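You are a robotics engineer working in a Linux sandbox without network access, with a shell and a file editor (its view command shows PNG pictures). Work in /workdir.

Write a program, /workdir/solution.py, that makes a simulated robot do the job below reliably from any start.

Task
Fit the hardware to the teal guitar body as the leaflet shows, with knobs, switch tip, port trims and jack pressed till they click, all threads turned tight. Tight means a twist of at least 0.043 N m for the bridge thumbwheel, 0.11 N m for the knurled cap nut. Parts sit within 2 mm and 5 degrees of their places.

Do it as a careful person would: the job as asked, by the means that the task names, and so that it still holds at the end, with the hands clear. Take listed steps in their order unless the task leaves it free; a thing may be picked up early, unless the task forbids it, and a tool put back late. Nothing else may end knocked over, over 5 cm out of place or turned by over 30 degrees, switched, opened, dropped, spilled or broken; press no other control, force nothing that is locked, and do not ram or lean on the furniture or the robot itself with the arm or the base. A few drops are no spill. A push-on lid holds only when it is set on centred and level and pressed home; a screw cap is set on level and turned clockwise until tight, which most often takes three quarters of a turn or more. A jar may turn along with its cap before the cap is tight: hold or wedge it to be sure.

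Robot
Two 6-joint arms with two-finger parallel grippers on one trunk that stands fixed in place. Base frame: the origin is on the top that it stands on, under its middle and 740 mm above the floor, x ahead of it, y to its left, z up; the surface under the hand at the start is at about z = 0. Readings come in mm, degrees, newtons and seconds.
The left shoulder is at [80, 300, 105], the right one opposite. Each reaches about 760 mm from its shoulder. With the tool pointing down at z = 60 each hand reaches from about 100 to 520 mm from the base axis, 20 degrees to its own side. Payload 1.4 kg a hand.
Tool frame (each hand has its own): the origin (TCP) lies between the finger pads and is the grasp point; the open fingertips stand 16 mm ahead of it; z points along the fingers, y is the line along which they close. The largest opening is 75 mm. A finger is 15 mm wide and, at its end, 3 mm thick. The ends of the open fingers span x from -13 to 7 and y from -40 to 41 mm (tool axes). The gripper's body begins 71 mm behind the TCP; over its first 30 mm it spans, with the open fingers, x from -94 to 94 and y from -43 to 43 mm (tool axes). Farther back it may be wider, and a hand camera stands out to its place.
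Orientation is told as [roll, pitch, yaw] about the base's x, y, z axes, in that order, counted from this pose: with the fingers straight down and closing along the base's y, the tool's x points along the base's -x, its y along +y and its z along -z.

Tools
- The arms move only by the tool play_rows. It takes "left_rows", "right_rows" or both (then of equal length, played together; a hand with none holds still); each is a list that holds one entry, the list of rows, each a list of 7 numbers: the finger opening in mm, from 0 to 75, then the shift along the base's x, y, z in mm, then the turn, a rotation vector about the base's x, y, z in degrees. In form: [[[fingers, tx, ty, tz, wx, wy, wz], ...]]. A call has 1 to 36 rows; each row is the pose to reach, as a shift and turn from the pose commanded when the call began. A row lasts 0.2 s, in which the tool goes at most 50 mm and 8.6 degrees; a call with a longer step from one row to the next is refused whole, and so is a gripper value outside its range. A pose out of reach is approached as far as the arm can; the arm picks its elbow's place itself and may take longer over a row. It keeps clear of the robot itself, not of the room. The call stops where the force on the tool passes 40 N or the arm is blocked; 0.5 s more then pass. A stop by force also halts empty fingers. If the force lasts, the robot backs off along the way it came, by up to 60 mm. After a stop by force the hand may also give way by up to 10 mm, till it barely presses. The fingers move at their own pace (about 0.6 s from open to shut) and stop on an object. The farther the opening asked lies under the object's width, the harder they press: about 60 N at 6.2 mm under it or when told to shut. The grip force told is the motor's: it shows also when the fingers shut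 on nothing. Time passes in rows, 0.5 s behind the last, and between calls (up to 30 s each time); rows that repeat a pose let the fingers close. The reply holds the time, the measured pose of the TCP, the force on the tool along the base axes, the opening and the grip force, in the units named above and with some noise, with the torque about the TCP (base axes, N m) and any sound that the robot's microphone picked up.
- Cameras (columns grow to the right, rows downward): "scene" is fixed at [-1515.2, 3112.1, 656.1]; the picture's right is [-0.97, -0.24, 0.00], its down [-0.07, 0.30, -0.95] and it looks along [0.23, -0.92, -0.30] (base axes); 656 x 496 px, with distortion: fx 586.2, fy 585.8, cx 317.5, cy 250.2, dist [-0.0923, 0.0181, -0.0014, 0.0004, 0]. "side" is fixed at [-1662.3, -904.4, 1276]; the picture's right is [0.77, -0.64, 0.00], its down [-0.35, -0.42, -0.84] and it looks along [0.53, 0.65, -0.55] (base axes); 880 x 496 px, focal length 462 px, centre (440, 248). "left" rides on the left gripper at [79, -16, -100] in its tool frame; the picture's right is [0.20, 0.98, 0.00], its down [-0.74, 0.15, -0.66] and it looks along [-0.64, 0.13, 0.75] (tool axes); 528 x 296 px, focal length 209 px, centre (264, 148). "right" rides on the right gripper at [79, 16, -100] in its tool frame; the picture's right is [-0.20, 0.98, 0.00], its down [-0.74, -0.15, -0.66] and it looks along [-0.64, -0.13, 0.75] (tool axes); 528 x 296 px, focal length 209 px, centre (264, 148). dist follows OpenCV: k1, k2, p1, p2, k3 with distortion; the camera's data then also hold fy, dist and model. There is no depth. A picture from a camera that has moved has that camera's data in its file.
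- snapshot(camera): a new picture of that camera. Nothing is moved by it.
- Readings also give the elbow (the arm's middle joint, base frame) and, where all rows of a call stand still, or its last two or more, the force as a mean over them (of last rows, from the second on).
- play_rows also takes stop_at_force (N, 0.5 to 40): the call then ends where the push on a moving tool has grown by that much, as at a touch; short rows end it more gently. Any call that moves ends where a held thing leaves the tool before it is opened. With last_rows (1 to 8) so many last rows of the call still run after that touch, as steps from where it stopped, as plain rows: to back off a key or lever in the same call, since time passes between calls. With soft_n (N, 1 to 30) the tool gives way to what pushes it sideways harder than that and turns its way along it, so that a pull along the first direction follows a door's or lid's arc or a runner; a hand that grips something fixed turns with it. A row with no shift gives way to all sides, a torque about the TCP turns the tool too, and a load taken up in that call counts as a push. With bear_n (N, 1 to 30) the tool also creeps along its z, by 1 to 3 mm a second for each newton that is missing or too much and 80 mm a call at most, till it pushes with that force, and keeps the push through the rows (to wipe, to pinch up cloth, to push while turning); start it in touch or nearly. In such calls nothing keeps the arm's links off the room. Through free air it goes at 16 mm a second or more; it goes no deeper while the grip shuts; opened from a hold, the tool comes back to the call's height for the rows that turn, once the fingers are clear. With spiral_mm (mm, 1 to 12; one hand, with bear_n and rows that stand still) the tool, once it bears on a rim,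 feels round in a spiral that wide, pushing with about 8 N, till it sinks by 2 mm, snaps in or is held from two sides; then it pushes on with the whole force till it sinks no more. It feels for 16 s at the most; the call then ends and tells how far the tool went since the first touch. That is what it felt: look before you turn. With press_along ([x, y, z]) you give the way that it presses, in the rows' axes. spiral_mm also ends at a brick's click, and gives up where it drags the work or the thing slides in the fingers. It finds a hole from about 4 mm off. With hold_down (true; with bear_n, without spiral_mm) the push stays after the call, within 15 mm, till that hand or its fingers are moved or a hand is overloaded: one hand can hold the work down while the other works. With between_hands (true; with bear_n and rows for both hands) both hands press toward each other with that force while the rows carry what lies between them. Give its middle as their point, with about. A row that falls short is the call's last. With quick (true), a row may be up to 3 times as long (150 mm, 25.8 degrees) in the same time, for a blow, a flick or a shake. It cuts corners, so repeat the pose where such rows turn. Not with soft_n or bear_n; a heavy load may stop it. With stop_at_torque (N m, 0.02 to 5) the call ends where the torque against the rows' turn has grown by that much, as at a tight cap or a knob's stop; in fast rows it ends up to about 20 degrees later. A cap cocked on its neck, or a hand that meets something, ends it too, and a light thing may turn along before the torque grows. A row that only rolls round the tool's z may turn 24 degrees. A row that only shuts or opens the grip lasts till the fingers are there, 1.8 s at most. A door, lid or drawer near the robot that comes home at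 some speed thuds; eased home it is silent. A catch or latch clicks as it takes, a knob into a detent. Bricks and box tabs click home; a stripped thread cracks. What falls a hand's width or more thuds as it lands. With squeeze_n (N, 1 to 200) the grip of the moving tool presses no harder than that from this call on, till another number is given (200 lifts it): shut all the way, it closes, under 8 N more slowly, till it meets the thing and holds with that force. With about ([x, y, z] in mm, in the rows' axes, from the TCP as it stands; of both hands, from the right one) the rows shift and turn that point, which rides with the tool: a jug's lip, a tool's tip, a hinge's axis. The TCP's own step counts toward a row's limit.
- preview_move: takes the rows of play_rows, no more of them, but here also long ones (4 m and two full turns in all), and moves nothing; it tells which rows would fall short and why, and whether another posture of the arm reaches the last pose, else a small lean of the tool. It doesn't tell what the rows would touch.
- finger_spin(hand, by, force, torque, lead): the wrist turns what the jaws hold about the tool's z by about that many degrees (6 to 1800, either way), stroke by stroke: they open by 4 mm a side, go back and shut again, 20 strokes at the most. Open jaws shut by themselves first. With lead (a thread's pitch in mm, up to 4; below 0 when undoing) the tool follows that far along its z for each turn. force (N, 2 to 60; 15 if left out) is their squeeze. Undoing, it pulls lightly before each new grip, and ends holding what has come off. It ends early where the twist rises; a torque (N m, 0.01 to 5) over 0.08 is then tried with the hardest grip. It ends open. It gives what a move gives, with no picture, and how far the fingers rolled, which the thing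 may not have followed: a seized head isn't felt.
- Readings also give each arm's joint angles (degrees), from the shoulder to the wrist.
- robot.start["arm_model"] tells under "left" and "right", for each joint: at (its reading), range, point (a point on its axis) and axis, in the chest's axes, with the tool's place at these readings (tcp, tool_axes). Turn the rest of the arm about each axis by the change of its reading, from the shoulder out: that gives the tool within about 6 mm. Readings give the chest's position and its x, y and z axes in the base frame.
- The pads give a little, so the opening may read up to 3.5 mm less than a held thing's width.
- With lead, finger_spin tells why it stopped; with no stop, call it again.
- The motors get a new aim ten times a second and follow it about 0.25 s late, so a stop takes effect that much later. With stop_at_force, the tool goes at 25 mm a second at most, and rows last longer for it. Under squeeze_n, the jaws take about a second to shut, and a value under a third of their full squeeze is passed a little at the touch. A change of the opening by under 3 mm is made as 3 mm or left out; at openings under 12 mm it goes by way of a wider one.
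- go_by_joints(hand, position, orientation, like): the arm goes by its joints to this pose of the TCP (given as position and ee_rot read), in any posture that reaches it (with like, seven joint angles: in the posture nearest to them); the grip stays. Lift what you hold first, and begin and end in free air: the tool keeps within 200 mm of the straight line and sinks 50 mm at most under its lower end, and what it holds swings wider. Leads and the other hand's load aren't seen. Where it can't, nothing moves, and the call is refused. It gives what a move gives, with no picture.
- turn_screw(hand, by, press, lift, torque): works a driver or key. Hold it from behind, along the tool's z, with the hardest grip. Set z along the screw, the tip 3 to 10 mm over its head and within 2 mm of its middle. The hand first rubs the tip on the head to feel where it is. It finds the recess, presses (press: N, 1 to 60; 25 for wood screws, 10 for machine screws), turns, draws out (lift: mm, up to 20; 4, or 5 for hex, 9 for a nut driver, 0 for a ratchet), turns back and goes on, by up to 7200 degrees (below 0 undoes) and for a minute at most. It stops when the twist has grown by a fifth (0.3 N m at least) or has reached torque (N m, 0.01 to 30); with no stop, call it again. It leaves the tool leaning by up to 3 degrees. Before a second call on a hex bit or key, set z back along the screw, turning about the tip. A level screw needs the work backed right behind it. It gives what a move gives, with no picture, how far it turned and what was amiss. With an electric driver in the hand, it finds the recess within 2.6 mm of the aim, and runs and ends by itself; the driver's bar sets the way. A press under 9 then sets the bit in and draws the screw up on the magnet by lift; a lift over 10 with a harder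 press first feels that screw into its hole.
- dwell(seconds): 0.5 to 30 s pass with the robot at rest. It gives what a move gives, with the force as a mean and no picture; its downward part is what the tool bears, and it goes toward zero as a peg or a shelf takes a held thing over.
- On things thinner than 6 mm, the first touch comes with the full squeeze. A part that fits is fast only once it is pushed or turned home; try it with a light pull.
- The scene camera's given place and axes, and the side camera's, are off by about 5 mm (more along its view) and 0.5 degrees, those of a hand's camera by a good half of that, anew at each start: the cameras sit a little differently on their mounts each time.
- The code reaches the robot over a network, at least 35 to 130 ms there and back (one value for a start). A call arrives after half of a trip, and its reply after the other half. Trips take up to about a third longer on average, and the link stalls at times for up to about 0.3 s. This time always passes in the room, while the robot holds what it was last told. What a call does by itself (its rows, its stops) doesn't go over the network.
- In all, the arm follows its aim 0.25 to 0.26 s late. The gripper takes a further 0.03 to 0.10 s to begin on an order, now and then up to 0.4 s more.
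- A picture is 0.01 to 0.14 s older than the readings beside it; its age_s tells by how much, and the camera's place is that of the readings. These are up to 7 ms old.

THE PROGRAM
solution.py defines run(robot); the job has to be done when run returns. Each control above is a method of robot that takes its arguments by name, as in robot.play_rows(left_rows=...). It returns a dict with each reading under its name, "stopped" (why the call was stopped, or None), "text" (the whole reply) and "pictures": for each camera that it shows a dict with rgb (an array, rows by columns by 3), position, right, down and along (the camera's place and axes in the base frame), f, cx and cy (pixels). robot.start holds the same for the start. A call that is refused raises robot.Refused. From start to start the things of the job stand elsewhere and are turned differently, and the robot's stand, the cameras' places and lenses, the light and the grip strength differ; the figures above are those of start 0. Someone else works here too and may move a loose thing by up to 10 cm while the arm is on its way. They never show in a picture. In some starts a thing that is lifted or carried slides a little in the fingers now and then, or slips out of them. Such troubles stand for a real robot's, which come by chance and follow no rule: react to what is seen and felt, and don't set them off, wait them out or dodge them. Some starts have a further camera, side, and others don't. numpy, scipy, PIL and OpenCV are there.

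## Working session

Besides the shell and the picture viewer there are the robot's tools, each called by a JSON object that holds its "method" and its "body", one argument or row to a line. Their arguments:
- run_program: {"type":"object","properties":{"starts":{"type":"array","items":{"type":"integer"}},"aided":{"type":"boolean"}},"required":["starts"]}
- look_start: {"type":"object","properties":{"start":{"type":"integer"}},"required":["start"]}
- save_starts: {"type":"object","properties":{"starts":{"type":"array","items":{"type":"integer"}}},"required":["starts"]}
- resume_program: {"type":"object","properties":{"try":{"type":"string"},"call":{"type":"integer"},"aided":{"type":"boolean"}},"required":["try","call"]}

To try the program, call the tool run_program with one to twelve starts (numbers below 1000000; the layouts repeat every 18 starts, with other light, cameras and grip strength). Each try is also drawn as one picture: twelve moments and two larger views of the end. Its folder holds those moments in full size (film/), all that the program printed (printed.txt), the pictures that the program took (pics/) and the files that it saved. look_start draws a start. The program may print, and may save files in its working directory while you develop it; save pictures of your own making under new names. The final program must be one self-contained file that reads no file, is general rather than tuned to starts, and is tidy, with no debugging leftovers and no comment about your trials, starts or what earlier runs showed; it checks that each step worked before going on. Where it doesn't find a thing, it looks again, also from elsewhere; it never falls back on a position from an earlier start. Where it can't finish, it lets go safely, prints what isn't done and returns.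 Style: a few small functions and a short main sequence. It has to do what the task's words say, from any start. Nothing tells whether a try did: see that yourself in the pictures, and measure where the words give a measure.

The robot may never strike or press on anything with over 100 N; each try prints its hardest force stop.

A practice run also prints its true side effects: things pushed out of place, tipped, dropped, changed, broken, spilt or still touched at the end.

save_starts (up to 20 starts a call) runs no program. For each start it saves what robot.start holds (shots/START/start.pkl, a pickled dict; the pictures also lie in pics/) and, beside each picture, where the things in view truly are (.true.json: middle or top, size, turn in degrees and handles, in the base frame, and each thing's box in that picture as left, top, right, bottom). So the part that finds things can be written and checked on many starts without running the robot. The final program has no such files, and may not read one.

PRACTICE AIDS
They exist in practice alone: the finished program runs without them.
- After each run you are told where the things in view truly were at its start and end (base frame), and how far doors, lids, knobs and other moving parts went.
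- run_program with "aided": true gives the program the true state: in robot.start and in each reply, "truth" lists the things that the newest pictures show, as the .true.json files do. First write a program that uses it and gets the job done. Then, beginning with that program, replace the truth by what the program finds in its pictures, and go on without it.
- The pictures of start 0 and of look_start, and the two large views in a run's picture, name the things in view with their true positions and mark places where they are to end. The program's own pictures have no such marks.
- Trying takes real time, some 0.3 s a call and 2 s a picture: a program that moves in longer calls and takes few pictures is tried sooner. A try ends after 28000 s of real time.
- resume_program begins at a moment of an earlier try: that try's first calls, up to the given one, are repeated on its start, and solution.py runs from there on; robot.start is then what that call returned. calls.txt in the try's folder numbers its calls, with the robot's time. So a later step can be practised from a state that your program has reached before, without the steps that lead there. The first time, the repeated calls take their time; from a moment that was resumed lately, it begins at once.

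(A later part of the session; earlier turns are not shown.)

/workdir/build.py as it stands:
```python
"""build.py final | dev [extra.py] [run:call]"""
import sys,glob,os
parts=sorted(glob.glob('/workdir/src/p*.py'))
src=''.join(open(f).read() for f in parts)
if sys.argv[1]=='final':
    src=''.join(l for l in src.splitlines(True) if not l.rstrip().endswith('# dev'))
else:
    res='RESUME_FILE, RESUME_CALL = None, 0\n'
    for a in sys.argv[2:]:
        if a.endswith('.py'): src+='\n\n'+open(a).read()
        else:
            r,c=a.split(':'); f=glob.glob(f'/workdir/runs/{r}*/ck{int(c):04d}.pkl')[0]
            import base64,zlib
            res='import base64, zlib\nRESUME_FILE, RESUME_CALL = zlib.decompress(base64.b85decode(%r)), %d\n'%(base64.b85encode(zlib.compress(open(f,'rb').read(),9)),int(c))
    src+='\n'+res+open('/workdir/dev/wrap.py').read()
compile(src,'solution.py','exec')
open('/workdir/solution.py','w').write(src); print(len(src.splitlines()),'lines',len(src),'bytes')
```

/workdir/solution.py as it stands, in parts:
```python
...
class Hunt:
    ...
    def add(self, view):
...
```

{"method": "run_program", "body": {
  "starts": [144,90,72,108,126,36,54,18],
  "aided": true
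}}

```text
start 144: the program ran to its end; ended at 292 s after 140 calls; force stops 0; side effects: none; picture: runs/039_start144/film.png
truly, at the start (base frame, mm): open black pickup middle [153.0, -444.0, 12.0], turned 109.0 degrees; covered silver pickup middle [405.0, -410.0, 12.0], turned 73.0 degrees; pickup ring middle [280.0, -615.0, 4.0], turned 174.0 degrees; pickup ring middle [548.0, -402.0, 4.0], turned -38.0 degrees; silver tailpiece middle [409.0, 131.0, 6.0], turned -75.0 degrees; control panel middle [301.0, 213.0, 18.0], turned 19.0 degrees; black knob middle [402.0, 300.0, 9.0], turned -96.0 degrees; knurled cap nut middle [326.0, -493.0, 27.0], turned -88.0 degrees; knurled cap nut middle [366.0, -492.0, 27.0], turned -88.0 degrees; amber switch tip middle [406.0, -491.0, 29.0], turned -88.0 degrees; large port trim middle [432.0, 372.0, 8.0], turned 90.0 degrees; peg board middle [346.0, -493.0, 13.0], turned -88.0 degrees; teal guitar body middle [358.0, -99.0, 29.0], turned -90.0 degrees; hardware leaflet middle [644.0, -100.0, 133.0], turned -90.0 degrees; lid middle [615.0, -650.0, 88.0], turned -90.0 degrees; biscuit tin middle [615.0, -650.0, 43.0], turned -90.0 degrees
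truly, at the end (base frame, mm): open black pickup middle [153.0, -444.0, 12.0], turned 109.0 degrees; covered silver pickup middle [405.0, -410.0, 12.0], turned 73.0 degrees; pickup ring middle [236.0, 472.0, 4.0], turned -60.0 degrees; pickup ring middle [548.0, -402.0, 4.0], turned -38.0 degrees; silver tailpiece middle [409.0, 131.0, 6.0], turned -75.0 degrees; control panel middle [301.0, 213.0, 18.0], turned 19.0 degrees; black knob middle [128.0, 171.0, 9.0], turned -127.0 degrees; small port trim middle [296.0, 407.0, 8.0], turned -129.0 degrees; large port trim middle [432.0, 372.0, 8.0], turned 90.0 degrees; peg board middle [346.0, -493.0, 13.0], turned -88.0 degrees
[(array([233., 299.]), 0), (array([561., 183.]), 16), (array([408., 299.]), 0), (array([132., 171.]), 19)]

start 90: the program ran to its end; ended at 286 s after 137 calls; force stops 0; side effects: none; picture: runs/039_start90/film.png
truly, at the start (base frame, mm): open black pickup middle [153.0, -444.0, 12.0], turned 109.0 degrees; covered silver pickup middle [405.0, -410.0, 12.0], turned 73.0 degrees; pickup ring middle [280.0, -615.0, 4.0], turned 174.0 degrees; pickup ring middle [548.0, -402.0, 4.0], turned -38.0 degrees; silver tailpiece middle [409.0, 131.0, 6.0], turned -75.0 degrees; control panel middle [301.0, 213.0, 18.0], turned 19.0 degrees; black knob middle [402.0, 300.0, 9.0], turned -96.0 degrees; knurled cap nut middle [326.0, -493.0, 27.0], turned -88.0 degrees; knurled cap nut middle [366.0, -492.0, 27.0], turned -88.0 degrees; amber switch tip middle [406.0, -491.0, 29.0], turned -88.0 degrees; large port trim middle [432.0, 372.0, 8.0], turned 90.0 degrees; peg board middle [346.0, -493.0, 13.0], turned -88.0 degrees; teal guitar body middle [358.0,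 -99.0, 29.0], turned -90.0 degrees; hardware leaflet middle [644.0, -100.0, 133.0], turned -90.0 degrees; lid middle [615.0, -650.0, 88.0], turned -90.0 degrees; biscuit tin middle [615.0, -650.0, 43.0], turned -90.0 degrees
truly, at the end (base frame, mm): open black pickup middle [153.0, -444.0, 12.0], turned 109.0 degrees; covered silver pickup middle [405.0, -410.0, 12.0], turned 73.0 degrees; pickup ring middle [235.0, 470.0, 4.0], turned 105.0 degrees; pickup ring middle [548.0, -402.0, 4.0], turned -38.0 degrees; silver tailpiece middle [409.0, 131.0, 6.0], turned -75.0 degrees; control panel middle [301.0, 213.0, 18.0], turned 19.0 degrees; black knob middle [124.0, 164.0, 9.0], turned -132.0 degrees; small port trim middle [296.0, 407.0, 8.0], turned -129.0 degrees; large port trim middle [432.0, 372.0, 8.0], turned 90.0 degrees; peg board middle [346.0, -493.0, 13.0], turned -88.0 degrees
[(array([234., 298.]), 0), (array([562., 183.]), 16), (array([409., 299.]), 0), (array([128., 166.]), 14)]

start 72: the program ran to its end; ended at 325 s after 156 calls; force stops 0; side effects: none; picture: runs/039_start72/film.png
truly, at the start (base frame, mm): open black pickup middle [153.0, -444.0, 12.0], turned 109.0 degrees; covered silver pickup middle [405.0, -410.0, 12.0], turned 73.0 degrees; pickup ring middle [280.0, -615.0, 4.0], turned 174.0 degrees; pickup ring middle [548.0, -402.0, 4.0], turned -38.0 degrees; gold bridge middle [235.0, 129.0, 6.0], turned -91.0 degrees; silver tailpiece middle [409.0, 131.0, 6.0], turned -75.0 degrees; control panel middle [301.0, 213.0, 18.0], turned 19.0 degrees; black knob middle [402.0, 300.0, 9.0], turned -96.0 degrees; knurled cap nut middle [326.0, -493.0, 27.0], turned -88.0 degrees; knurled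 cap nut middle [366.0, -492.0, 27.0], turned -88.0 degrees; amber switch tip middle [406.0, -491.0, 29.0], turned -88.0 degrees; jack socket middle [270.0, -361.0, 10.0], turned -105.0 degrees; large port trim middle [432.0, 372.0, 8.0], turned 90.0 degrees; small port trim middle [638.0, 192.0, 8.0], turned -21.0 degrees; peg board middle [346.0, -493.0, 13.0], turned -88.0 degrees; teal guitar body middle [358.0, -99.0, 29.0], turned -90.0 degrees
truly, at the end (base frame, mm): open black pickup middle [153.0, -444.0, 12.0], turned 109.0 degrees; covered silver pickup middle [405.0, -410.0, 12.0], turned 73.0 degrees; pickup ring middle [234.0, 470.0, 4.0], turned 106.0 degrees; pickup ring middle [548.0, -402.0, 4.0], turned -38.0 degrees; gold bridge middle [235.0, 129.0, 6.0], turned -91.0 degrees; silver tailpiece middle [409.0, 131.0, 6.0], turned -75.0 degrees; control panel middle [301.0, 213.0, 18.0], turned 19.0 degrees; jack socket middle [270.0, -361.0, 10.0], turned -105.0 degrees; small port trim middle [296.0, 407.0, 8.0], turned -129.0 degrees; large port trim middle [432.0, 372.0, 8.0], turned 90.0 degrees; small port trim middle [638.0, 192.0, 8.0], turned -21.0 degrees; peg board middle [346.0, -493.0, 13.0], turned -88.0 degrees
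[(array([233., 299.]), 0), (array([561., 183.]), 16), (array([408., 299.]), 0), (array([127., 166.]), 24)]

start 108: the program ran to its end; ended at 303 s after 151 calls; force stops 0; side effects: none; picture: runs/039_start108/film.png
truly, at the start (base frame, mm): open black pickup middle [153.0, -444.0, 12.0], turned 109.0 degrees; covered silver pickup middle [405.0, -410.0, 12.0], turned 73.0 degrees; pickup ring middle [280.0, -615.0, 4.0], turned 174.0 degrees; pickup ring middle [548.0, -402.0, 4.0], turned -38.0 degrees; silver tailpiece middle [409.0, 131.0, 6.0], turned -75.0 degrees; control panel middle [301.0, 213.0, 18.0], turned 19.0 degrees; black knob middle [402.0, 300.0, 9.0], turned -96.0 degrees; knurled cap nut middle [326.0, -493.0, 27.0], turned -88.0 degrees; knurled cap nut middle [366.0, -492.0, 27.0], turned -88.0 degrees; amber switch tip middle [406.0, -491.0, 29.0], turned -88.0 degrees; large port trim middle [432.0, 372.0, 8.0], turned 90.0 degrees; peg board middle [346.0, -493.0, 13.0], turned -88.0 degrees; teal guitar body middle [358.0, -99.0, 29.0], turned -90.0 degrees; hardware leaflet middle [644.0, -100.0, 133.0], turned -90.0 degrees; lid middle [615.0, -650.0, 88.0], turned -90.0 degrees; biscuit tin middle [615.0, -650.0, 43.0], turned -90.0 degrees
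truly, at the end (base frame, mm): open black pickup middle [153.0, -444.0, 12.0], turned 109.0 degrees; covered silver pickup middle [405.0, -410.0, 12.0], turned 73.0 degrees; pickup ring middle [233.0, 471.0, 4.0], turned 121.0 degrees; pickup ring middle [548.0, -402.0, 4.0], turned -38.0 degrees; silver tailpiece middle [409.0, 131.0, 6.0], turned -75.0 degrees; control panel middle [301.0, 213.0, 18.0], turned 19.0 degrees; black knob middle [123.0, 171.0, 9.0], turned -127.0 degrees; small port trim middle [296.0, 407.0, 8.0], turned -129.0 degrees; large port trim middle [432.0, 372.0, 8.0], turned 90.0 degrees; peg board middle [346.0, -493.0, 13.0], turned -88.0 degrees
[(array([562., 184.]), 17), (array([409., 300.]), 0), (array([234., 299.]), 0), (array([129., 171.]), 24)]

start 126: the program ran to its end; ended at 277 s after 133 calls; force stops 0; side effects: none; picture: runs/039_start126/film.png
truly, at the start (base frame, mm): open black pickup middle [153.0, -444.0, 12.0], turned 109.0 degrees; covered silver pickup middle [405.0, -410.0, 12.0], turned 73.0 degrees; pickup ring middle [280.0, -615.0, 4.0], turned 174.0 degrees; pickup ring middle [548.0, -402.0, 4.0], turned -38.0 degrees; gold bridge middle [235.0, 129.0, 6.0], turned -91.0 degrees; silver tailpiece middle [409.0, 131.0, 6.0], turned -75.0 degrees; control panel middle [301.0, 213.0, 18.0], turned 19.0 degrees; black knob middle [50.0, 173.0, 9.0], turned -135.0 degrees; black knob middle [402.0, 300.0, 9.0], turned -96.0 degrees; black knob middle [228.0, 298.0, 9.0], turned -124.0 degrees; black knob middle [556.0, 186.0, 9.0], turned -144.0 degrees; knurled cap nut middle [326.0, -493.0, 27.0], turned -88.0 degrees; knurled cap nut middle [366.0, -492.0, 27.0], turned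 -88.0 degrees; amber switch tip middle [406.0, -491.0, 29.0], turned -88.0 degrees; jack socket middle [270.0, -361.0, 10.0], turned -105.0 degrees; small port trim middle [296.0, 407.0, 8.0], turned -129.0 degrees
truly, at the end (base frame, mm): open black pickup middle [153.0, -444.0, 12.0], turned 109.0 degrees; covered silver pickup middle [405.0, -410.0, 12.0], turned 73.0 degrees; pickup ring middle [232.0, 472.0, 4.0], turned -60.0 degrees; pickup ring middle [548.0, -402.0, 4.0], turned -38.0 degrees; gold bridge middle [235.0, 129.0, 6.0], turned -91.0 degrees; silver tailpiece middle [409.0, 131.0, 6.0], turned -75.0 degrees; control panel middle [301.0, 213.0, 18.0], turned 19.0 degrees; black knob middle [124.0, 171.0, 9.0], turned -127.0 degrees; black knob middle [402.0, 300.0, 9.0], turned -96.0 degrees; black knob middle [228.0, 298.0, 9.0], turned -124.0 degrees; black knob middle [556.0, 186.0, 9.0], turned -144.0 degrees; bridge thumbwheel middle [246.0, -496.0, 23.0], turned -88.0 degrees; knurled cap nut middle [326.0, -493.0, 27.0], turned -88.0 degrees; bridge thumbwheel middle [286.0, -495.0, 23.0], turned -88.0 degrees; knurled cap nut middle [366.0, -492.0, 27.0], turned -88.0 degrees; amber switch tip middle [406.0, -491.0, 29.0], turned -88.0 degrees
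[(array([562., 182.]), 16), (array([234., 298.]), 0), (array([409., 299.]), 0), (array([130., 171.]), 24)]

start 36: the program ran to its end; ended at 307 s after 141 calls; force stops 0; side effects: none; picture: runs/039_start36/film.png
truly, at the start (base frame, mm): open black pickup middle [153.0, -444.0, 12.0], turned 109.0 degrees; covered silver pickup middle [405.0, -410.0, 12.0], turned 73.0 degrees; pickup ring middle [280.0, -615.0, 4.0], turned 174.0 degrees; pickup ring middle [548.0, -402.0, 4.0], turned -38.0 degrees; silver tailpiece middle [409.0, 131.0, 6.0], turned -75.0 degrees; control panel middle [301.0, 213.0, 18.0], turned 19.0 degrees; black knob middle [402.0, 300.0, 9.0], turned -96.0 degrees; knurled cap nut middle [326.0, -493.0, 27.0], turned -88.0 degrees; knurled cap nut middle [366.0, -492.0, 27.0], turned -88.0 degrees; amber switch tip middle [406.0, -491.0, 29.0], turned -88.0 degrees; large port trim middle [432.0, 372.0, 8.0], turned 90.0 degrees; peg board middle [346.0, -493.0, 13.0], turned -88.0 degrees; teal guitar body middle [358.0, -99.0, 29.0], turned -90.0 degrees; hardware leaflet middle [644.0, -100.0, 133.0], turned -90.0 degrees; lid middle [615.0, -650.0, 88.0], turned -90.0 degrees; biscuit tin middle [615.0, -650.0, 43.0], turned -90.0 degrees
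truly, at the end (base frame, mm): open black pickup middle [153.0, -444.0, 12.0], turned 109.0 degrees; covered silver pickup middle [405.0, -410.0, 12.0], turned 73.0 degrees; pickup ring middle [233.0, 470.0, 4.0], turned -60.0 degrees; pickup ring middle [548.0, -402.0, 4.0], turned -38.0 degrees; silver tailpiece middle [409.0, 131.0, 6.0], turned -75.0 degrees; control panel middle [248.0, 194.0, 18.0], turned 18.0 degrees; black knob middle [123.0, 174.0, 9.0], turned -126.0 degrees; small port trim middle [296.0, 407.0, 8.0], turned -129.0 degrees; large port trim middle [432.0, 372.0, 8.0], turned 90.0 degrees; peg board middle [346.0, -493.0, 13.0], turned -88.0 degrees
[(array([234., 299.]), 0), (array([562., 183.]), 16), (array([409., 299.]), 0), (array([128., 175.]), 29)]

start 54: the program ran to its end; ended at 291 s after 139 calls; force stops 0; side effects: none; picture: runs/039_start54/film.png
truly, at the start (base frame, mm): open black pickup middle [153.0, -444.0, 12.0], turned 109.0 degrees; covered silver pickup middle [405.0, -410.0, 12.0], turned 73.0 degrees; pickup ring middle [280.0, -615.0, 4.0], turned 174.0 degrees; pickup ring middle [548.0, -402.0, 4.0], turned -38.0 degrees; gold bridge middle [235.0, 129.0, 6.0], turned -91.0 degrees; silver tailpiece middle [409.0, 131.0, 6.0], turned -75.0 degrees; control panel middle [301.0, 213.0, 18.0], turned 19.0 degrees; black knob middle [402.0, 300.0, 9.0], turned -96.0 degrees; knurled cap nut middle [326.0, -493.0, 27.0], turned -88.0 degrees; knurled cap nut middle [366.0, -492.0, 27.0], turned -88.0 degrees; amber switch tip middle [406.0, -491.0, 29.0], turned -88.0 degrees; jack socket middle [270.0, -361.0, 10.0], turned -105.0 degrees; large port trim middle [432.0, 372.0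, 8.0], turned 90.0 degrees; peg board middle [346.0, -493.0, 13.0], turned -88.0 degrees; teal guitar body middle [358.0, -99.0, 29.0], turned -90.0 degrees; hardware leaflet middle [644.0, -100.0, 133.0], turned -90.0 degrees
truly, at the end (base frame, mm): open black pickup middle [153.0, -444.0, 12.0], turned 109.0 degrees; covered silver pickup middle [405.0, -410.0, 12.0], turned 73.0 degrees; pickup ring middle [233.0, 470.0, 4.0], turned -75.0 degrees; pickup ring middle [548.0, -402.0, 4.0], turned -38.0 degrees; gold bridge middle [235.0, 129.0, 6.0], turned -91.0 degrees; silver tailpiece middle [409.0, 131.0, 6.0], turned -75.0 degrees; control panel middle [216.0, 248.0, 18.0], turned 19.0 degrees; black knob middle [124.0, 173.0, 9.0], turned -127.0 degrees; jack socket middle [270.0, -361.0, 10.0], turned -105.0 degrees; small port trim middle [296.0, 407.0, 8.0], turned -129.0 degrees; large port trim middle [432.0, 372.0, 8.0], turned 90.0 degrees; peg board middle [346.0, -493.0, 13.0], turned -88.0 degrees
[(array([562., 182.]), 16), (array([234., 298.]), 0), (array([409., 299.]), 0), (array([128., 172.]), 31)]

start 18: the program ran to its end; ended at 291 s after 142 calls; force stops 0; side effects: none; picture: runs/039_start18/film.png
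truly, at the start (base frame, mm): open black pickup middle [153.0, -444.0, 12.0], turned 109.0 degrees; covered silver pickup middle [405.0, -410.0, 12.0], turned 73.0 degrees; pickup ring middle [280.0, -615.0, 4.0], turned 174.0 degrees; pickup ring middle [548.0, -402.0, 4.0], turned -38.0 degrees; silver tailpiece middle [409.0, 131.0, 6.0], turned -75.0 degrees; control panel middle [301.0, 213.0, 18.0], turned 19.0 degrees; black knob middle [402.0, 300.0, 9.0], turned -96.0 degrees; knurled cap nut middle [326.0, -493.0, 27.0], turned -88.0 degrees; knurled cap nut middle [366.0, -492.0, 27.0], turned -88.0 degrees; amber switch tip middle [406.0, -491.0, 29.0], turned -88.0 degrees; large port trim middle [432.0, 372.0, 8.0], turned 90.0 degrees; peg board middle [346.0, -493.0, 13.0], turned -88.0 degrees; teal guitar body middle [358.0, -99.0, 29.0], turned -90.0 degrees; hardware leaflet middle [644.0, -100.0, 133.0], turned -90.0 degrees; lid middle [615.0, -650.0, 88.0], turned -90.0 degrees; biscuit tin middle [615.0, -650.0, 43.0], turned -90.0 degrees
truly, at the end (base frame, mm): open black pickup middle [153.0, -444.0, 12.0], turned 109.0 degrees; covered silver pickup middle [405.0, -410.0, 12.0], turned 73.0 degrees; pickup ring middle [233.0, 472.0, 4.0], turned -75.0 degrees; pickup ring middle [548.0, -402.0, 4.0], turned -38.0 degrees; silver tailpiece middle [409.0, 131.0, 6.0], turned -75.0 degrees; control panel middle [301.0, 213.0, 18.0], turned 19.0 degrees; black knob middle [123.0, 172.0, 9.0], turned -126.0 degrees; small port trim middle [296.0, 407.0, 8.0], turned -129.0 degrees; large port trim middle [432.0, 372.0, 8.0], turned 90.0 degrees; peg board middle [346.0, -493.0, 13.0], turned -88.0 degrees
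[(array([234., 298.]), 0), (array([561., 182.]), 16), (array([408., 298.]), 0), (array([128., 172.]), 34)]
```

```bash
cd /workdir && grep -h "Mishap" runs/039*/log.txt | cut -c1-150; python3 build.py final && cp solution.py final_v10.py && rm -rf src_v10 && cp -r src src_v10 && grep -n "note(\|dump(\|# dev\|_LOG\|open(\|truth" solution.py; cat > dev/chk.py <<'E'
import ast,builtins,sys
src=open('solution.py').read()
t=ast.parse(src)
defs=set();uses=set()
for n in ast.walk(t):
    if isinstance(n,(ast.FunctionDef,ast.ClassDef)): defs.add(n.name)
    elif isinstance(n,ast.Name):
        (defs if isinstance(n.ctx,ast.Store) else uses).add(n.id)
    elif isinstance(n,ast.arg): defs.add(n.arg)
    elif isinstance(n,ast.alias): defs.add((n.asname or n.name).split('.')[0])
    elif isinstance(n,ast.ExceptHandler) and n.name: defs.add(n.name)
    elif isinstance(n,ast.Attribute): uses.add('.'+n.attr)
print('undefined',[u for u in uses if not u.startswith('.') and u not in defs and not hasattr(builtins,u)])
print('unused',[d for d in defs if d not in uses and '.'+d not in uses])
E
python3 dev/chk.py; python3 -c "import solution; print('ok')"
```

```text
2495 lines 123728 bytes
undefined []
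unused ['_', '__init__', '__post_init__']
ok
```

{"method": "run_program", "body": {
  "starts": [151,152,153,154,155,156,157,158,159,160,161,162],
  "aided": false
}}

```text
start 151: the program ran to its end; ended at 2114 s after 1375 calls; force stops 0; side effects: none; picture: runs/040_start151/film.png
truly, at the start (base frame, mm): open black pickup middle [446.0, 18.0, 12.0], turned 89.0 degrees; covered silver pickup middle [601.0, -97.0, 12.0], turned -70.0 degrees; pickup ring middle [300.0, -225.0, 4.0], turned 8.0 degrees; gold bridge middle [177.0, 517.0, 6.0], turned 77.0 degrees; silver tailpiece middle [532.0, 643.0, 6.0], turned 29.0 degrees; control panel middle [383.0, 575.0, 18.0], turned 40.0 degrees; black knob middle [527.0, 548.0, 9.0], turned -169.0 degrees; knurled cap nut middle [392.0, -91.0, 27.0], turned -85.0 degrees; amber switch tip middle [432.0, -88.0, 29.0], turned -85.0 degrees; large port trim middle [246.0, 740.0, 8.0], turned -40.0 degrees; small port trim middle [535.0, 781.0, 8.0], turned -84.0 degrees; teal guitar body middle [358.0, 301.0, 29.0], turned -90.0 degrees; lid middle [615.0, -250.0, 88.0], turned -90.0 degrees; hardware leaflet middle [644.0, 300.0, 133.0], turned -90.0 degrees; peg board middle [372.0, -93.0, 13.0], turned -85.0 degrees; biscuit tin middle [615.0, -250.0, 43.0], turned -90.0 degrees
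truly, at the end (base frame, mm): open black pickup middle [351.0, 312.0, 40.0], turned 90.0 degrees; covered silver pickup middle [352.0, 228.0, 40.0], turned 90.0 degrees; pickup ring middle [352.0, 228.0, 42.0], turned 90.0 degrees; pickup ring middle [351.0, 312.0, 42.0], turned -90.0 degrees; gold bridge middle [351.0, 357.0, 52.0], turned -90.0 degrees; silver tailpiece middle [352.0, 413.0, 47.0], turned -90.0 degrees; control panel middle [256.0, 360.0, 39.0], turned -90.0 degrees; black knob middle [256.0, 392.0, 51.0], turned 94.0 degrees; black knob middle [256.0, 423.0, 51.0], turned 8.0 degrees; black knob middle [256.0, 361.0, 51.0], turned 20.0 degrees; black knob middle [256.0, 330.0, 51.0], turned 101.0 degrees; bridge thumbwheel middle [388.0, 357.0, 43.0], turned -29.0 degrees; bridge thumbwheel middle [314.0, 357.0, 43.0], turned -135.0 degrees; knurled cap nut middle [309.0, 412.0, 56.0], turned -43.0 degrees; amber switch tip middle [256.0, 296.0, 57.0], turned -164.0 degrees; jack socket middle [214.0, 375.0, 31.0], turned 107.0 degrees
Not fitted: nothing. Fitted but not confirmed: nothing.

start 152: the program ran to its end; ended at 2347 s after 1568 calls; force stops 0; side effects: none; picture: runs/040_start152/film.png
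truly, at the start (base frame, mm): open black pickup middle [78.0, -455.0, 12.0], turned -148.0 degrees; covered silver pickup middle [257.0, -608.0, 12.0], turned -97.0 degrees; pickup ring middle [325.0, -809.0, 4.0], turned -132.0 degrees; pickup ring middle [450.0, -547.0, 4.0], turned 44.0 degrees; gold bridge middle [352.0, 235.0, 6.0], turned 102.0 degrees; silver tailpiece middle [525.0, 113.0, 6.0], turned 89.0 degrees; control panel middle [436.0, -79.0, 18.0], turned -1.0 degrees; black knob middle [513.0, 50.0, 9.0], turned -42.0 degrees; black knob middle [477.0, 166.0, 9.0], turned 2.0 degrees; jack socket middle [551.0, -669.0, 10.0], turned 150.0 degrees; large port trim middle [419.0, 66.0, 8.0], turned 164.0 degrees; teal guitar body middle [358.0, -299.0, 29.0], turned -90.0 degrees; hardware leaflet middle [642.0, -187.0, 133.0], turned -91.0 degrees; peg board middle [367.0, -693.0, 13.0], turned -86.0 degrees
truly, at the end (base frame, mm): open black pickup middle [352.0, -288.0, 40.0], turned 90.0 degrees; covered silver pickup middle [352.0, -371.0, 40.0], turned -90.0 degrees; pickup ring middle [353.0, -371.0, 42.0], turned -90.0 degrees; pickup ring middle [352.0, -287.0, 42.0], turned 90.0 degrees; control panel middle [256.0, -240.0, 39.0], turned -90.0 degrees; black knob middle [257.0, -270.0, 51.0], turned -79.0 degrees; small port trim middle [467.0, -223.0, 34.0], turned 46.0 degrees; peg board middle [367.0, -693.0, 13.0], turned -86.0 degrees
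Not fitted: nothing. Fitted but not confirmed: nothing.

start 153: the program ran to its end; ended at 2177 s after 1411 calls; force stops 0; side effects: none; picture: runs/040_start153/film.png
truly, at the start (base frame, mm): open black pickup middle [186.0, -159.0, 12.0], turned -8.0 degrees; covered silver pickup middle [291.0, -142.0, 12.0], turned -152.0 degrees; pickup ring middle [366.0, -254.0, 4.0], turned -89.0 degrees; pickup ring middle [528.0, -178.0, 4.0], turned 169.0 degrees; gold bridge middle [233.0, 401.0, 6.0], turned 2.0 degrees; silver tailpiece middle [323.0, 521.0, 6.0], turned 75.0 degrees; control panel middle [358.0, 415.0, 18.0], turned 155.0 degrees; black knob middle [229.0, 498.0, 9.0], turned 29.0 degrees; black knob middle [139.0, 209.0, 9.0], turned -120.0 degrees; black knob middle [486.0, 431.0, 9.0], turned 122.0 degrees; black knob middle [283.0, 311.0, 9.0], turned -151.0 degrees; bridge thumbwheel middle [178.0, -347.0, 23.0], turned -82.0 degrees; knurled cap nut middle [257.0, -336.0, 27.0], turned -82.0 degrees; bridge thumbwheel middle [217.0, -341.0, 23.0], turned -82.0 degrees; knurled cap nut middle [297.0, -330.0, 27.0], turned -82.0 degrees; amber switch tip middle [336.0, -325.0, 29.0], turned -82.0 degrees
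truly, at the end (base frame, mm): open black pickup middle [351.0, 113.0, 40.0], turned 90.0 degrees; covered silver pickup middle [351.0, 29.0, 40.0], turned 90.0 degrees; pickup ring middle [351.0, 29.0, 42.0], turned -90.0 degrees; pickup ring middle [352.0, 113.0, 42.0], turned 90.0 degrees; gold bridge middle [351.0, 158.0, 52.0], turned -90.0 degrees; silver tailpiece middle [351.0, 213.0, 47.0], turned 90.0 degrees; control panel middle [257.0, 160.0, 39.0], turned -90.0 degrees; black knob middle [257.0, 162.0, 51.0], turned 27.0 degrees; black knob middle [257.0, 131.0, 51.0], turned -121.0 degrees; black knob middle [257.0, 224.0, 51.0], turned -155.0 degrees; black knob middle [257.0, 193.0, 51.0], turned -153.0 degrees; bridge thumbwheel middle [389.0, 157.0, 43.0], turned 45.0 degrees; knurled cap nut middle [394.0, 213.0, 56.0], turned 76.0 degrees; bridge thumbwheel middle [315.0, 157.0, 43.0], turned -180.0 degrees; knurled cap nut middle [310.0, 212.0, 56.0], turned -15.0 degrees; amber switch tip middle [257.0, 97.0, 58.0], turned -45.0 degrees
Not fitted: nothing. Fitted but not confirmed: nothing.

start 154: the program ran to its end; ended at 2279 s after 1561 calls; force stops 0; side effects: none; picture: runs/040_start154/film.png
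truly, at the start (base frame, mm): open black pickup middle [418.0, -553.0, 12.0], turned 82.0 degrees; covered silver pickup middle [321.0, -558.0, 12.0], turned -9.0 degrees; pickup ring middle [75.0, -517.0, 4.0], turned 15.0 degrees; pickup ring middle [581.0, -598.0, 4.0], turned -8.0 degrees; gold bridge middle [458.0, 1.0, 6.0], turned 173.0 degrees; silver tailpiece middle [353.0, -32.0, 6.0], turned -142.0 degrees; control panel middle [180.0, -6.0, 18.0], turned 169.0 degrees; black knob middle [442.0, 213.0, 9.0], turned -22.0 degrees; black knob middle [449.0, -84.0, 9.0], turned 117.0 degrees; black knob middle [75.0, -124.0, 9.0], turned 75.0 degrees; black knob middle [495.0, 72.0, 9.0], turned -10.0 degrees; bridge thumbwheel middle [194.0, -718.0, 23.0], turned -101.0 degrees; knurled cap nut middle [272.0, -733.0, 27.0], turned -101.0 degrees; bridge thumbwheel middle [233.0, -725.0, 23.0], turned -101.0 degrees; knurled cap nut middle [312.0, -741.0, 27.0], turned -101.0 degrees; amber switch tip middle [351.0, -748.0, 29.0], turned -101.0 degrees
truly, at the end (base frame, mm): open black pickup middle [352.0, -287.0, 40.0], turned 90.0 degrees; covered silver pickup middle [351.0, -372.0, 40.0], turned 91.0 degrees; pickup ring middle [351.0, -287.0, 42.0], turned 90.0 degrees; pickup ring middle [350.0, -372.0, 42.0], turned -89.0 degrees; gold bridge middle [351.0, -243.0, 52.0], turned 90.0 degrees; silver tailpiece middle [352.0, -188.0, 47.0], turned 90.0 degrees; control panel middle [256.0, -240.0, 39.0], turned -90.0 degrees; black knob middle [256.0, -238.0, 51.0], turned -159.0 degrees; black knob middle [256.0, -176.0, 51.0], turned -63.0 degrees; black knob middle [256.0, -207.0, 51.0], turned 92.0 degrees; black knob middle [257.0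, -269.0, 51.0], turned -87.0 degrees; bridge thumbwheel middle [388.0, -243.0, 43.0], turned -16.0 degrees; knurled cap nut middle [393.0, -188.0, 56.0], turned -30.0 degrees; knurled cap nut middle [309.0, -188.0, 56.0], turned -29.0 degrees; jack socket middle [214.0, -225.0, 31.0], turned 146.0 degrees; small port trim middle [467.0, -222.0, 34.0], turned -29.0 degrees
Not fitted: nothing. Fitted but not confirmed: nothing.

start 155: the program crashed; ended at 442 s after 300 calls; force stops 0; side effects: none; picture: runs/040_start155/film.png
truly, at the start (base frame, mm): open black pickup middle [142.0, -584.0, 12.0], turned 3.0 degrees; covered silver pickup middle [407.0, -580.0, 12.0], turned -81.0 degrees; pickup ring middle [415.0, -817.0, 4.0], turned -41.0 degrees; pickup ring middle [339.0, -648.0, 4.0], turned 90.0 degrees; gold bridge middle [239.0, 34.0, 6.0], turned 150.0 degrees; silver tailpiece middle [350.0, 47.0, 6.0], turned 91.0 degrees; control panel middle [375.0, 168.0, 18.0], turned -82.0 degrees; black knob middle [533.0, 143.0, 9.0], turned -151.0 degrees; black knob middle [454.0, -1.0, 9.0], turned -108.0 degrees; black knob middle [114.0, -104.0, 9.0], turned -54.0 degrees; black knob middle [516.0, -61.0, 9.0], turned -31.0 degrees; bridge thumbwheel middle [265.0, -705.0, 23.0], turned -90.0 degrees; knurled cap nut middle [345.0, -705.0, 27.0], turned -90.0 degrees; bridge thumbwheel middle [305.0, -705.0, 23.0], turned -90.0 degrees; knurled cap nut middle [385.0, -705.0, 27.0], turned -90.0 degrees; jack socket middle [334.0, -539.0, 10.0], turned -32.0 degrees
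truly, at the end (base frame, mm): open black pickup middle [351.0, -288.0, 40.0], turned 90.0 degrees; covered silver pickup middle [352.0, -371.0, 40.0], turned -90.0 degrees; pickup ring middle [351.0, -371.0, 42.0], turned -90.0 degrees; pickup ring middle [351.0, -287.0, 42.0], turned 90.0 degrees; gold bridge middle [239.0, 34.0, 6.0], turned 150.0 degrees; silver tailpiece middle [350.0, -228.0, 47.0], turned -94.0 degrees; control panel middle [375.0, 168.0, 18.0], turned -82.0 degrees; black knob middle [533.0, 143.0, 9.0], turned -151.0 degrees; black knob middle [454.0, -1.0, 9.0], turned -108.0 degrees; black knob middle [114.0, -104.0, 9.0], turned -54.0 degrees; black knob middle [516.0, -61.0, 9.0], turned -31.0 degrees; knurled cap nut middle [345.0, -705.0, 27.0], turned -90.0 degrees; knurled cap nut middle [385.0, -705.0, 27.0], turned -90.0 degrees; jack socket middle [334.0, -539.0, 10.0], turned -32.0 degrees; small port trim middle [106.0, -7.0, 8.0], turned 164.0 degrees; large port trim middle [387.0, -68.0, 8.0], turned -14.0 degrees
Mishap: the right arm was stopped: stopped in row 4 (right hand): the held thing left the tool; the commanded pose is now the measured one.
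Traceback (most recent call last):
  File "solution.py", line 2486, in run
    if not fit_part(cell, seat):
           ~~~~~~~~^^^^^^^^^^^^
  File "solution.py", line 2453, in fit_part
    bring(cell, seat)
    ~~~~~^^^^^^^^^^^^
  File "solution.py", line 2422, in bring
    last = carry_out(cell, plan, seat, host)
  File "solution.py", line 2397, in carry_out
    shove(cell, plan.thing)
    ~~~~~^^^^^^^^^^^^^^^^^^
  File "solution.py", line 2071, in shove
    arm, tool, shift = plan_shove(cell, thing)
                       ~~~~~~~~~~^^^^^^^^^^^^^
  File "solution.py", line 1837, in plan_shove
    cell.scene.things += [thing] * (cost < NO_WAY or not thing.upset)   # else it may have been mistaken
                         ~~~~~~~~^~~~~~~~~~~~~~~~~~~~~~~~~~~~~~~~~~~~
TypeError: can't multiply sequence by non-int of type 'numpy.bool'

start 156: the program ran to its end; ended at 2145 s after 1404 calls; force stops 0; side effects: none; picture: runs/040_start156/film.png
truly, at the start (base frame, mm): open black pickup middle [58.0, -494.0, 12.0], turned -22.0 degrees; covered silver pickup middle [280.0, -833.0, 12.0], turned -5.0 degrees; pickup ring middle [290.0, -537.0, 4.0], turned -98.0 degrees; pickup ring middle [143.0, -698.0, 4.0], turned 5.0 degrees; control panel middle [463.0, 233.0, 18.0], turned 171.0 degrees; black knob middle [380.0, 62.0, 9.0], turned 46.0 degrees; black knob middle [443.0, 89.0, 9.0], turned 116.0 degrees; amber switch tip middle [444.0, -700.0, 29.0], turned -88.0 degrees; jack socket middle [417.0, -517.0, 10.0], turned -5.0 degrees; large port trim middle [464.0, -30.0, 8.0], turned 118.0 degrees; small port trim middle [390.0, -81.0, 8.0], turned -14.0 degrees; teal guitar body middle [358.0, -299.0, 29.0], turned -90.0 degrees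; hardware leaflet middle [637.0, -278.0, 133.0], turned -90.0 degrees; peg board middle [384.0, -702.0, 13.0], turned -88.0 degrees
truly, at the end (base frame, mm): open black pickup middle [351.0, -287.0, 40.0], turned 90.0 degrees; covered silver pickup middle [352.0, -372.0, 40.0], turned 90.0 degrees; silver tailpiece middle [352.0, -187.0, 47.0], turned -90.0 degrees; control panel middle [257.0, -239.0, 39.0], turned -90.0 degrees; black knob middle [257.0, -269.0, 51.0], turned 18.0 degrees; small port trim middle [445.0, -305.0, 34.0], turned -54.0 degrees; large port trim middle [460.0, -261.0, 34.0], turned -63.0 degrees; small port trim middle [468.0, -222.0, 34.0], turned -104.0 degrees; peg board middle [385.0, -703.0, 13.0], turned -88.0 degrees
Mishap: the right arm was stopped: stopped in row 1 (right hand): the held thing left the tool; the commanded pose is now the measured one.
Mishap: the tailpiece lies the other way up.
Not fitted: nothing. Fitted but not confirmed: nothing.

start 157: the program ran to its end; ended at 2206 s after 1431 calls; force stops 0; side effects: none; picture: runs/040_start157/film.png
truly, at the start (base frame, mm): open black pickup middle [475.0, -547.0, 12.0], turned 179.0 degrees; covered silver pickup middle [399.0, -631.0, 12.0], turned -110.0 degrees; pickup ring middle [61.0, -502.0, 4.0], turned -58.0 degrees; pickup ring middle [652.0, -567.0, 4.0], turned 62.0 degrees; gold bridge middle [148.0, 90.0, 6.0], turned -20.0 degrees; silver tailpiece middle [352.0, 230.0, 6.0], turned -140.0 degrees; control panel middle [361.0, -46.0, 18.0], turned 2.0 degrees; black knob middle [494.0, -55.0, 9.0], turned 79.0 degrees; jack socket middle [381.0, -542.0, 10.0], turned -51.0 degrees; large port trim middle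 [539.0, 124.0, 8.0], turned 50.0 degrees; small port trim middle [442.0, 221.0, 8.0], turned 89.0 degrees; teal guitar body middle [358.0, -299.0, 29.0], turned -90.0 degrees; hardware leaflet middle [638.0, -264.0, 133.0], turned -90.0 degrees
truly, at the end (base frame, mm): open black pickup middle [350.0, -288.0, 40.0], turned -90.0 degrees; covered silver pickup middle [351.0, -372.0, 40.0], turned -90.0 degrees; pickup ring middle [350.0, -287.0, 42.0], turned 90.0 degrees; pickup ring middle [351.0, -372.0, 42.0], turned 90.0 degrees; silver tailpiece middle [350.0, -188.0, 47.0], turned 90.0 degrees; control panel middle [256.0, -241.0, 39.0], turned -89.0 degrees; large port trim middle [459.0, -262.0, 34.0], turned 7.0 degrees; small port trim middle [444.0, -306.0, 34.0], turned 180.0 degrees; peg board middle [374.0, -747.0, 13.0], turned -66.0 degrees
Not fitted: nothing. Fitted but not confirmed: nothing.

start 158: the program ran to its end; ended at 2247 s after 1494 calls; force stops 0; side effects: none; picture: runs/040_start158/film.png
truly, at the start (base frame, mm): covered silver pickup middle [392.0, -398.0, 12.0], turned -113.0 degrees; pickup ring middle [285.0, -183.0, 4.0], turned -165.0 degrees; pickup ring middle [407.0, -162.0, 4.0], turned -97.0 degrees; gold bridge middle [557.0, 416.0, 6.0], turned 135.0 degrees; silver tailpiece middle [346.0, 320.0, 6.0], turned 91.0 degrees; control panel middle [374.0, 405.0, 18.0], turned 4.0 degrees; black knob middle [464.0, 454.0, 9.0], turned 78.0 degrees; black knob middle [399.0, 547.0, 9.0], turned -157.0 degrees; black knob middle [526.0, 351.0, 9.0], turned -48.0 degrees; knurled cap nut middle [345.0, -305.0, 27.0], turned -90.0 degrees; knurled cap nut middle [385.0, -305.0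, 27.0], turned -90.0 degrees; amber switch tip middle [425.0, -305.0, 29.0], turned -90.0 degrees; small port trim middle [383.0, 631.0, 8.0], turned 143.0 degrees; large port trim middle [293.0, 497.0, 8.0], turned -102.0 degrees; small port trim middle [394.0, 495.0, 8.0], turned -168.0 degrees; peg board middle [365.0, -305.0, 13.0], turned -90.0 degrees
truly, at the end (base frame, mm): open black pickup middle [351.0, 113.0, 40.0], turned 90.0 degrees; covered silver pickup middle [351.0, 29.0, 40.0], turned -90.0 degrees; pickup ring middle [351.0, 113.0, 42.0], turned -90.0 degrees; pickup ring middle [351.0, 29.0, 42.0], turned -90.0 degrees; gold bridge middle [351.0, 157.0, 52.0], turned 90.0 degrees; silver tailpiece middle [351.0, 213.0, 47.0], turned 90.0 degrees; control panel middle [255.0, 160.0, 39.0], turned -90.0 degrees; black knob middle [255.0, 192.0, 51.0], turned -66.0 degrees; black knob middle [255.0, 223.0, 51.0], turned 74.0 degrees; black knob middle [255.0, 130.0, 51.0], turned -88.0 degrees; black knob middle [255.0, 161.0, 51.0], turned 176.0 degrees; bridge thumbwheel middle [314.0, 157.0, 43.0], turned 165.0 degrees; knurled cap nut middle [393.0, 213.0, 56.0], turned 76.0 degrees; bridge thumbwheel middle [388.0, 158.0, 43.0], turned 75.0 degrees; knurled cap nut middle [309.0, 212.0, 56.0], turned -104.0 degrees; amber switch tip middle [256.0, 96.0, 57.0], turned -59.0 degrees
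Mishap: the thumbwheel is gone.
Not fitted: nothing. Fitted but not confirmed: nothing.

start 159: the program ran to its end; ended at 2214 s after 1423 calls; force stops 0; side effects: none; picture: runs/040_start159/film.png
truly, at the start (base frame, mm): open black pickup middle [134.0, -23.0, 12.0], turned 101.0 degrees; covered silver pickup middle [289.0, -289.0, 12.0], turned -88.0 degrees; pickup ring middle [374.0, -68.0, 4.0], turned -13.0 degrees; pickup ring middle [471.0, -88.0, 4.0], turned -93.0 degrees; gold bridge middle [363.0, 547.0, 6.0], turned -37.0 degrees; silver tailpiece middle [449.0, 442.0, 6.0], turned 97.0 degrees; control panel middle [201.0, 616.0, 18.0], turned -109.0 degrees; black knob middle [282.0, 597.0, 9.0], turned 102.0 degrees; black knob middle [438.0, 675.0, 9.0], turned -132.0 degrees; black knob middle [652.0, 570.0, 9.0], turned -70.0 degrees; black knob middle [291.0, 503.0, 9.0], turned 167.0 degrees; knurled cap nut middle [359.0, -199.0, 27.0], turned -91.0 degrees; amber switch tip middle [399.0, -200.0, 29.0], turned -91.0 degrees; jack socket middle [399.0, -293.0, 10.0], turned -65.0 degrees; small port trim middle [445.0, 541.0, 8.0], turned -171.0 degrees; large port trim middle [491.0, 677.0, 8.0], turned -91.0 degrees
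truly, at the end (base frame, mm): open black pickup middle [352.0, 213.0, 40.0], turned -91.0 degrees; covered silver pickup middle [352.0, 129.0, 40.0], turned -90.0 degrees; pickup ring middle [352.0, 213.0, 42.0], turned 89.0 degrees; pickup ring middle [351.0, 129.0, 42.0], turned 90.0 degrees; gold bridge middle [352.0, 258.0, 52.0], turned -90.0 degrees; silver tailpiece middle [352.0, 312.0, 47.0], turned 90.0 degrees; control panel middle [256.0, 260.0, 39.0], turned -90.0 degrees; black knob middle [256.0, 324.0, 51.0], turned -50.0 degrees; black knob middle [256.0, 262.0, 51.0], turned 164.0 degrees; black knob middle [257.0, 231.0, 51.0], turned 170.0 degrees; black knob middle [256.0, 293.0, 51.0], turned 3.0 degrees; bridge thumbwheel middle [389.0, 257.0, 43.0], turned -31.0 degrees; bridge thumbwheel middle [315.0, 257.0, 43.0], turned -45.0 degrees; knurled cap nut middle [310.0, 312.0, 56.0], turned -132.0 degrees; amber switch tip middle [257.0, 197.0, 56.0], turned -45.0 degrees; jack socket middle [215.0, 275.0, 31.0], turned 112.0 degrees
Mishap: the silver pickup is gone.
Mishap: something is in the way of the tailpiece.
Not fitted: nothing. Fitted but not confirmed: nothing.

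start 160: the program ran to its end; ended at 2158 s after 1414 calls; force stops 0; side effects: none; picture: runs/040_start160/film.png
truly, at the start (base frame, mm): open black pickup middle [205.0, -553.0, 12.0], turned 83.0 degrees; covered silver pickup middle [119.0, -522.0, 12.0], turned 1.0 degrees; pickup ring middle [399.0, -557.0, 4.0], turned -148.0 degrees; pickup ring middle [554.0, -614.0, 4.0], turned -73.0 degrees; gold bridge middle [344.0, -82.0, 6.0], turned -88.0 degrees; silver tailpiece middle [513.0, 31.0, 6.0], turned 126.0 degrees; control panel middle [323.0, -14.0, 18.0], turned 3.0 degrees; black knob middle [78.0, -44.0, 9.0], turned -6.0 degrees; black knob middle [616.0, 157.0, 9.0], turned -64.0 degrees; black knob middle [141.0, -88.0, 9.0], turned -162.0 degrees; black knob middle [81.0, -128.0, 9.0], turned -39.0 degrees; bridge thumbwheel middle [221.0, -706.0, 23.0], turned -89.0 degrees; knurled cap nut middle [301.0, -705.0, 27.0], turned -89.0 degrees; bridge thumbwheel middle [261.0, -705.0, 23.0], turned -89.0 degrees; knurled cap nut middle [341.0, -704.0, 27.0], turned -89.0 degrees; amber switch tip middle [381.0, -703.0, 29.0], turned -89.0 degrees
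truly, at the end (base frame, mm): open black pickup middle [352.0, -287.0, 40.0], turned 90.0 degrees; covered silver pickup middle [352.0, -371.0, 40.0], turned 90.0 degrees; pickup ring middle [351.0, -287.0, 42.0], turned -90.0 degrees; pickup ring middle [351.0, -371.0, 42.0], turned -90.0 degrees; gold bridge middle [352.0, -243.0, 52.0], turned -91.0 degrees; silver tailpiece middle [352.0, -188.0, 47.0], turned -91.0 degrees; control panel middle [257.0, -240.0, 39.0], turned -90.0 degrees; black knob middle [257.0, -238.0, 51.0], turned -68.0 degrees; black knob middle [257.0, -269.0, 51.0], turned -54.0 degrees; black knob middle [257.0, -176.0, 51.0], turned -162.0 degrees; black knob middle [257.0, -207.0, 51.0], turned 176.0 degrees; bridge thumbwheel middle [389.0, -243.0, 43.0], turned 151.0 degrees; knurled cap nut middle [394.0, -188.0, 56.0], turned -29.0 degrees; knurled cap nut middle [310.0, -188.0, 56.0], turned -179.0 degrees; amber switch tip middle [257.0, -303.0, 57.0], turned -165.0 degrees; jack socket middle [215.0, -225.0, 31.0], turned 122.0 degrees
Mishap: the right arm was stopped: stopped in row 5 (right hand): the held thing left the tool; the commanded pose is now the measured one.
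Mishap: the right arm was stopped: stopped in row 5 (right hand): the held thing left the tool; the commanded pose is now the measured one.
Not fitted: nothing. Fitted but not confirmed: nothing.

start 161: the program ran to its end; ended at 2231 s after 1424 calls; force stops 0; side effects: none; picture: runs/040_start161/film.png
truly, at the start (base frame, mm): open black pickup middle [330.0, -434.0, 12.0], turned -22.0 degrees; covered silver pickup middle [502.0, -148.0, 12.0], turned -175.0 degrees; pickup ring middle [207.0, -163.0, 4.0], turned 38.0 degrees; pickup ring middle [326.0, -164.0, 4.0], turned 129.0 degrees; gold bridge middle [287.0, 489.0, 6.0], turned 134.0 degrees; silver tailpiece middle [592.0, 571.0, 6.0], turned 101.0 degrees; control panel middle [385.0, 368.0, 18.0], turned -4.0 degrees; black knob middle [418.0, 309.0, 9.0], turned -175.0 degrees; black knob middle [515.0, 499.0, 9.0], turned 46.0 degrees; knurled cap nut middle [338.0, -301.0, 27.0], turned -93.0 degrees; knurled cap nut middle [378.0, -303.0, 27.0], turned -93.0 degrees; amber switch tip middle [418.0, -305.0, 29.0], turned -93.0 degrees; jack socket middle [478.0, -371.0, 10.0], turned 150.0 degrees; small port trim middle [429.0, 464.0, 8.0], turned 21.0 degrees; peg board middle [358.0, -302.0, 13.0], turned -93.0 degrees; teal guitar body middle [358.0, 101.0, 29.0], turned -90.0 degrees
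truly, at the end (base frame, mm): open black pickup middle [352.0, 113.0, 40.0], turned 90.0 degrees; covered silver pickup middle [352.0, 28.0, 40.0], turned 90.0 degrees; pickup ring middle [351.0, 113.0, 42.0], turned 90.0 degrees; pickup ring middle [352.0, 29.0, 42.0], turned 90.0 degrees; gold bridge middle [352.0, 158.0, 52.0], turned 90.0 degrees; silver tailpiece middle [353.0, 213.0, 47.0], turned -90.0 degrees; control panel middle [257.0, 161.0, 39.0], turned -90.0 degrees; black knob middle [257.0, 131.0, 51.0], turned -4.0 degrees; black knob middle [257.0, 193.0, 51.0], turned -113.0 degrees; black knob middle [257.0, 162.0, 51.0], turned -89.0 degrees; bridge thumbwheel middle [389.0, 158.0, 43.0], turned 75.0 degrees; knurled cap nut middle [395.0, 213.0, 56.0], turned 77.0 degrees; bridge thumbwheel middle [315.0, 158.0, 43.0], turned -29.0 degrees; knurled cap nut middle [311.0, 213.0, 56.0], turned -15.0 degrees; amber switch tip middle [257.0, 97.0, 57.0], turned -30.0 degrees; jack socket middle [215.0, 176.0, 31.0], turned -146.0 degrees
Not fitted: nothing. Fitted but not confirmed: nothing.

start 162: the program ran to its end; ended at 2378 s after 1540 calls; force stops 0; side effects: none; picture: runs/040_start162/film.png
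truly, at the start (base frame, mm): open black pickup middle [153.0, -444.0, 12.0], turned 109.0 degrees; covered silver pickup middle [405.0, -410.0, 12.0], turned 73.0 degrees; pickup ring middle [280.0, -615.0, 4.0], turned 174.0 degrees; pickup ring middle [548.0, -402.0, 4.0], turned -38.0 degrees; gold bridge middle [235.0, 129.0, 6.0], turned -91.0 degrees; silver tailpiece middle [409.0, 131.0, 6.0], turned -75.0 degrees; control panel middle [301.0, 213.0, 18.0], turned 19.0 degrees; black knob middle [402.0, 300.0, 9.0], turned -96.0 degrees; knurled cap nut middle [326.0, -493.0, 27.0], turned -88.0 degrees; knurled cap nut middle [366.0, -492.0, 27.0], turned -88.0 degrees; amber switch tip middle [406.0, -491.0, 29.0], turned -88.0 degrees; large port trim middle [432.0, 372.0, 8.0], turned 90.0 degrees; small port trim middle [638.0, 192.0, 8.0], turned -21.0 degrees; peg board middle [346.0, -493.0, 13.0], turned -88.0 degrees; teal guitar body middle [358.0, -99.0, 29.0], turned -90.0 degrees; hardware leaflet middle [644.0, -100.0, 133.0], turned -90.0 degrees
truly, at the end (base frame, mm): open black pickup middle [352.0, -88.0, 40.0], turned -90.0 degrees; covered silver pickup middle [351.0, -172.0, 40.0], turned 90.0 degrees; pickup ring middle [351.0, -172.0, 42.0], turned -90.0 degrees; pickup ring middle [351.0, -88.0, 42.0], turned -89.0 degrees; gold bridge middle [351.0, -43.0, 52.0], turned -90.0 degrees; silver tailpiece middle [351.0, 12.0, 47.0], turned -90.0 degrees; control panel middle [256.0, -40.0, 39.0], turned -90.0 degrees; amber switch tip middle [256.0, -104.0, 57.0], turned -1.0 degrees; large port trim middle [460.0, -62.0, 34.0], turned 31.0 degrees; small port trim middle [445.0, -106.0, 34.0], turned 99.0 degrees; peg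 board middle [345.0, -493.0, 13.0], turned -88.0 degrees
Mishap: the black pickup is not where it was.
Not fitted: nothing. Fitted but not confirmed: nothing.
```

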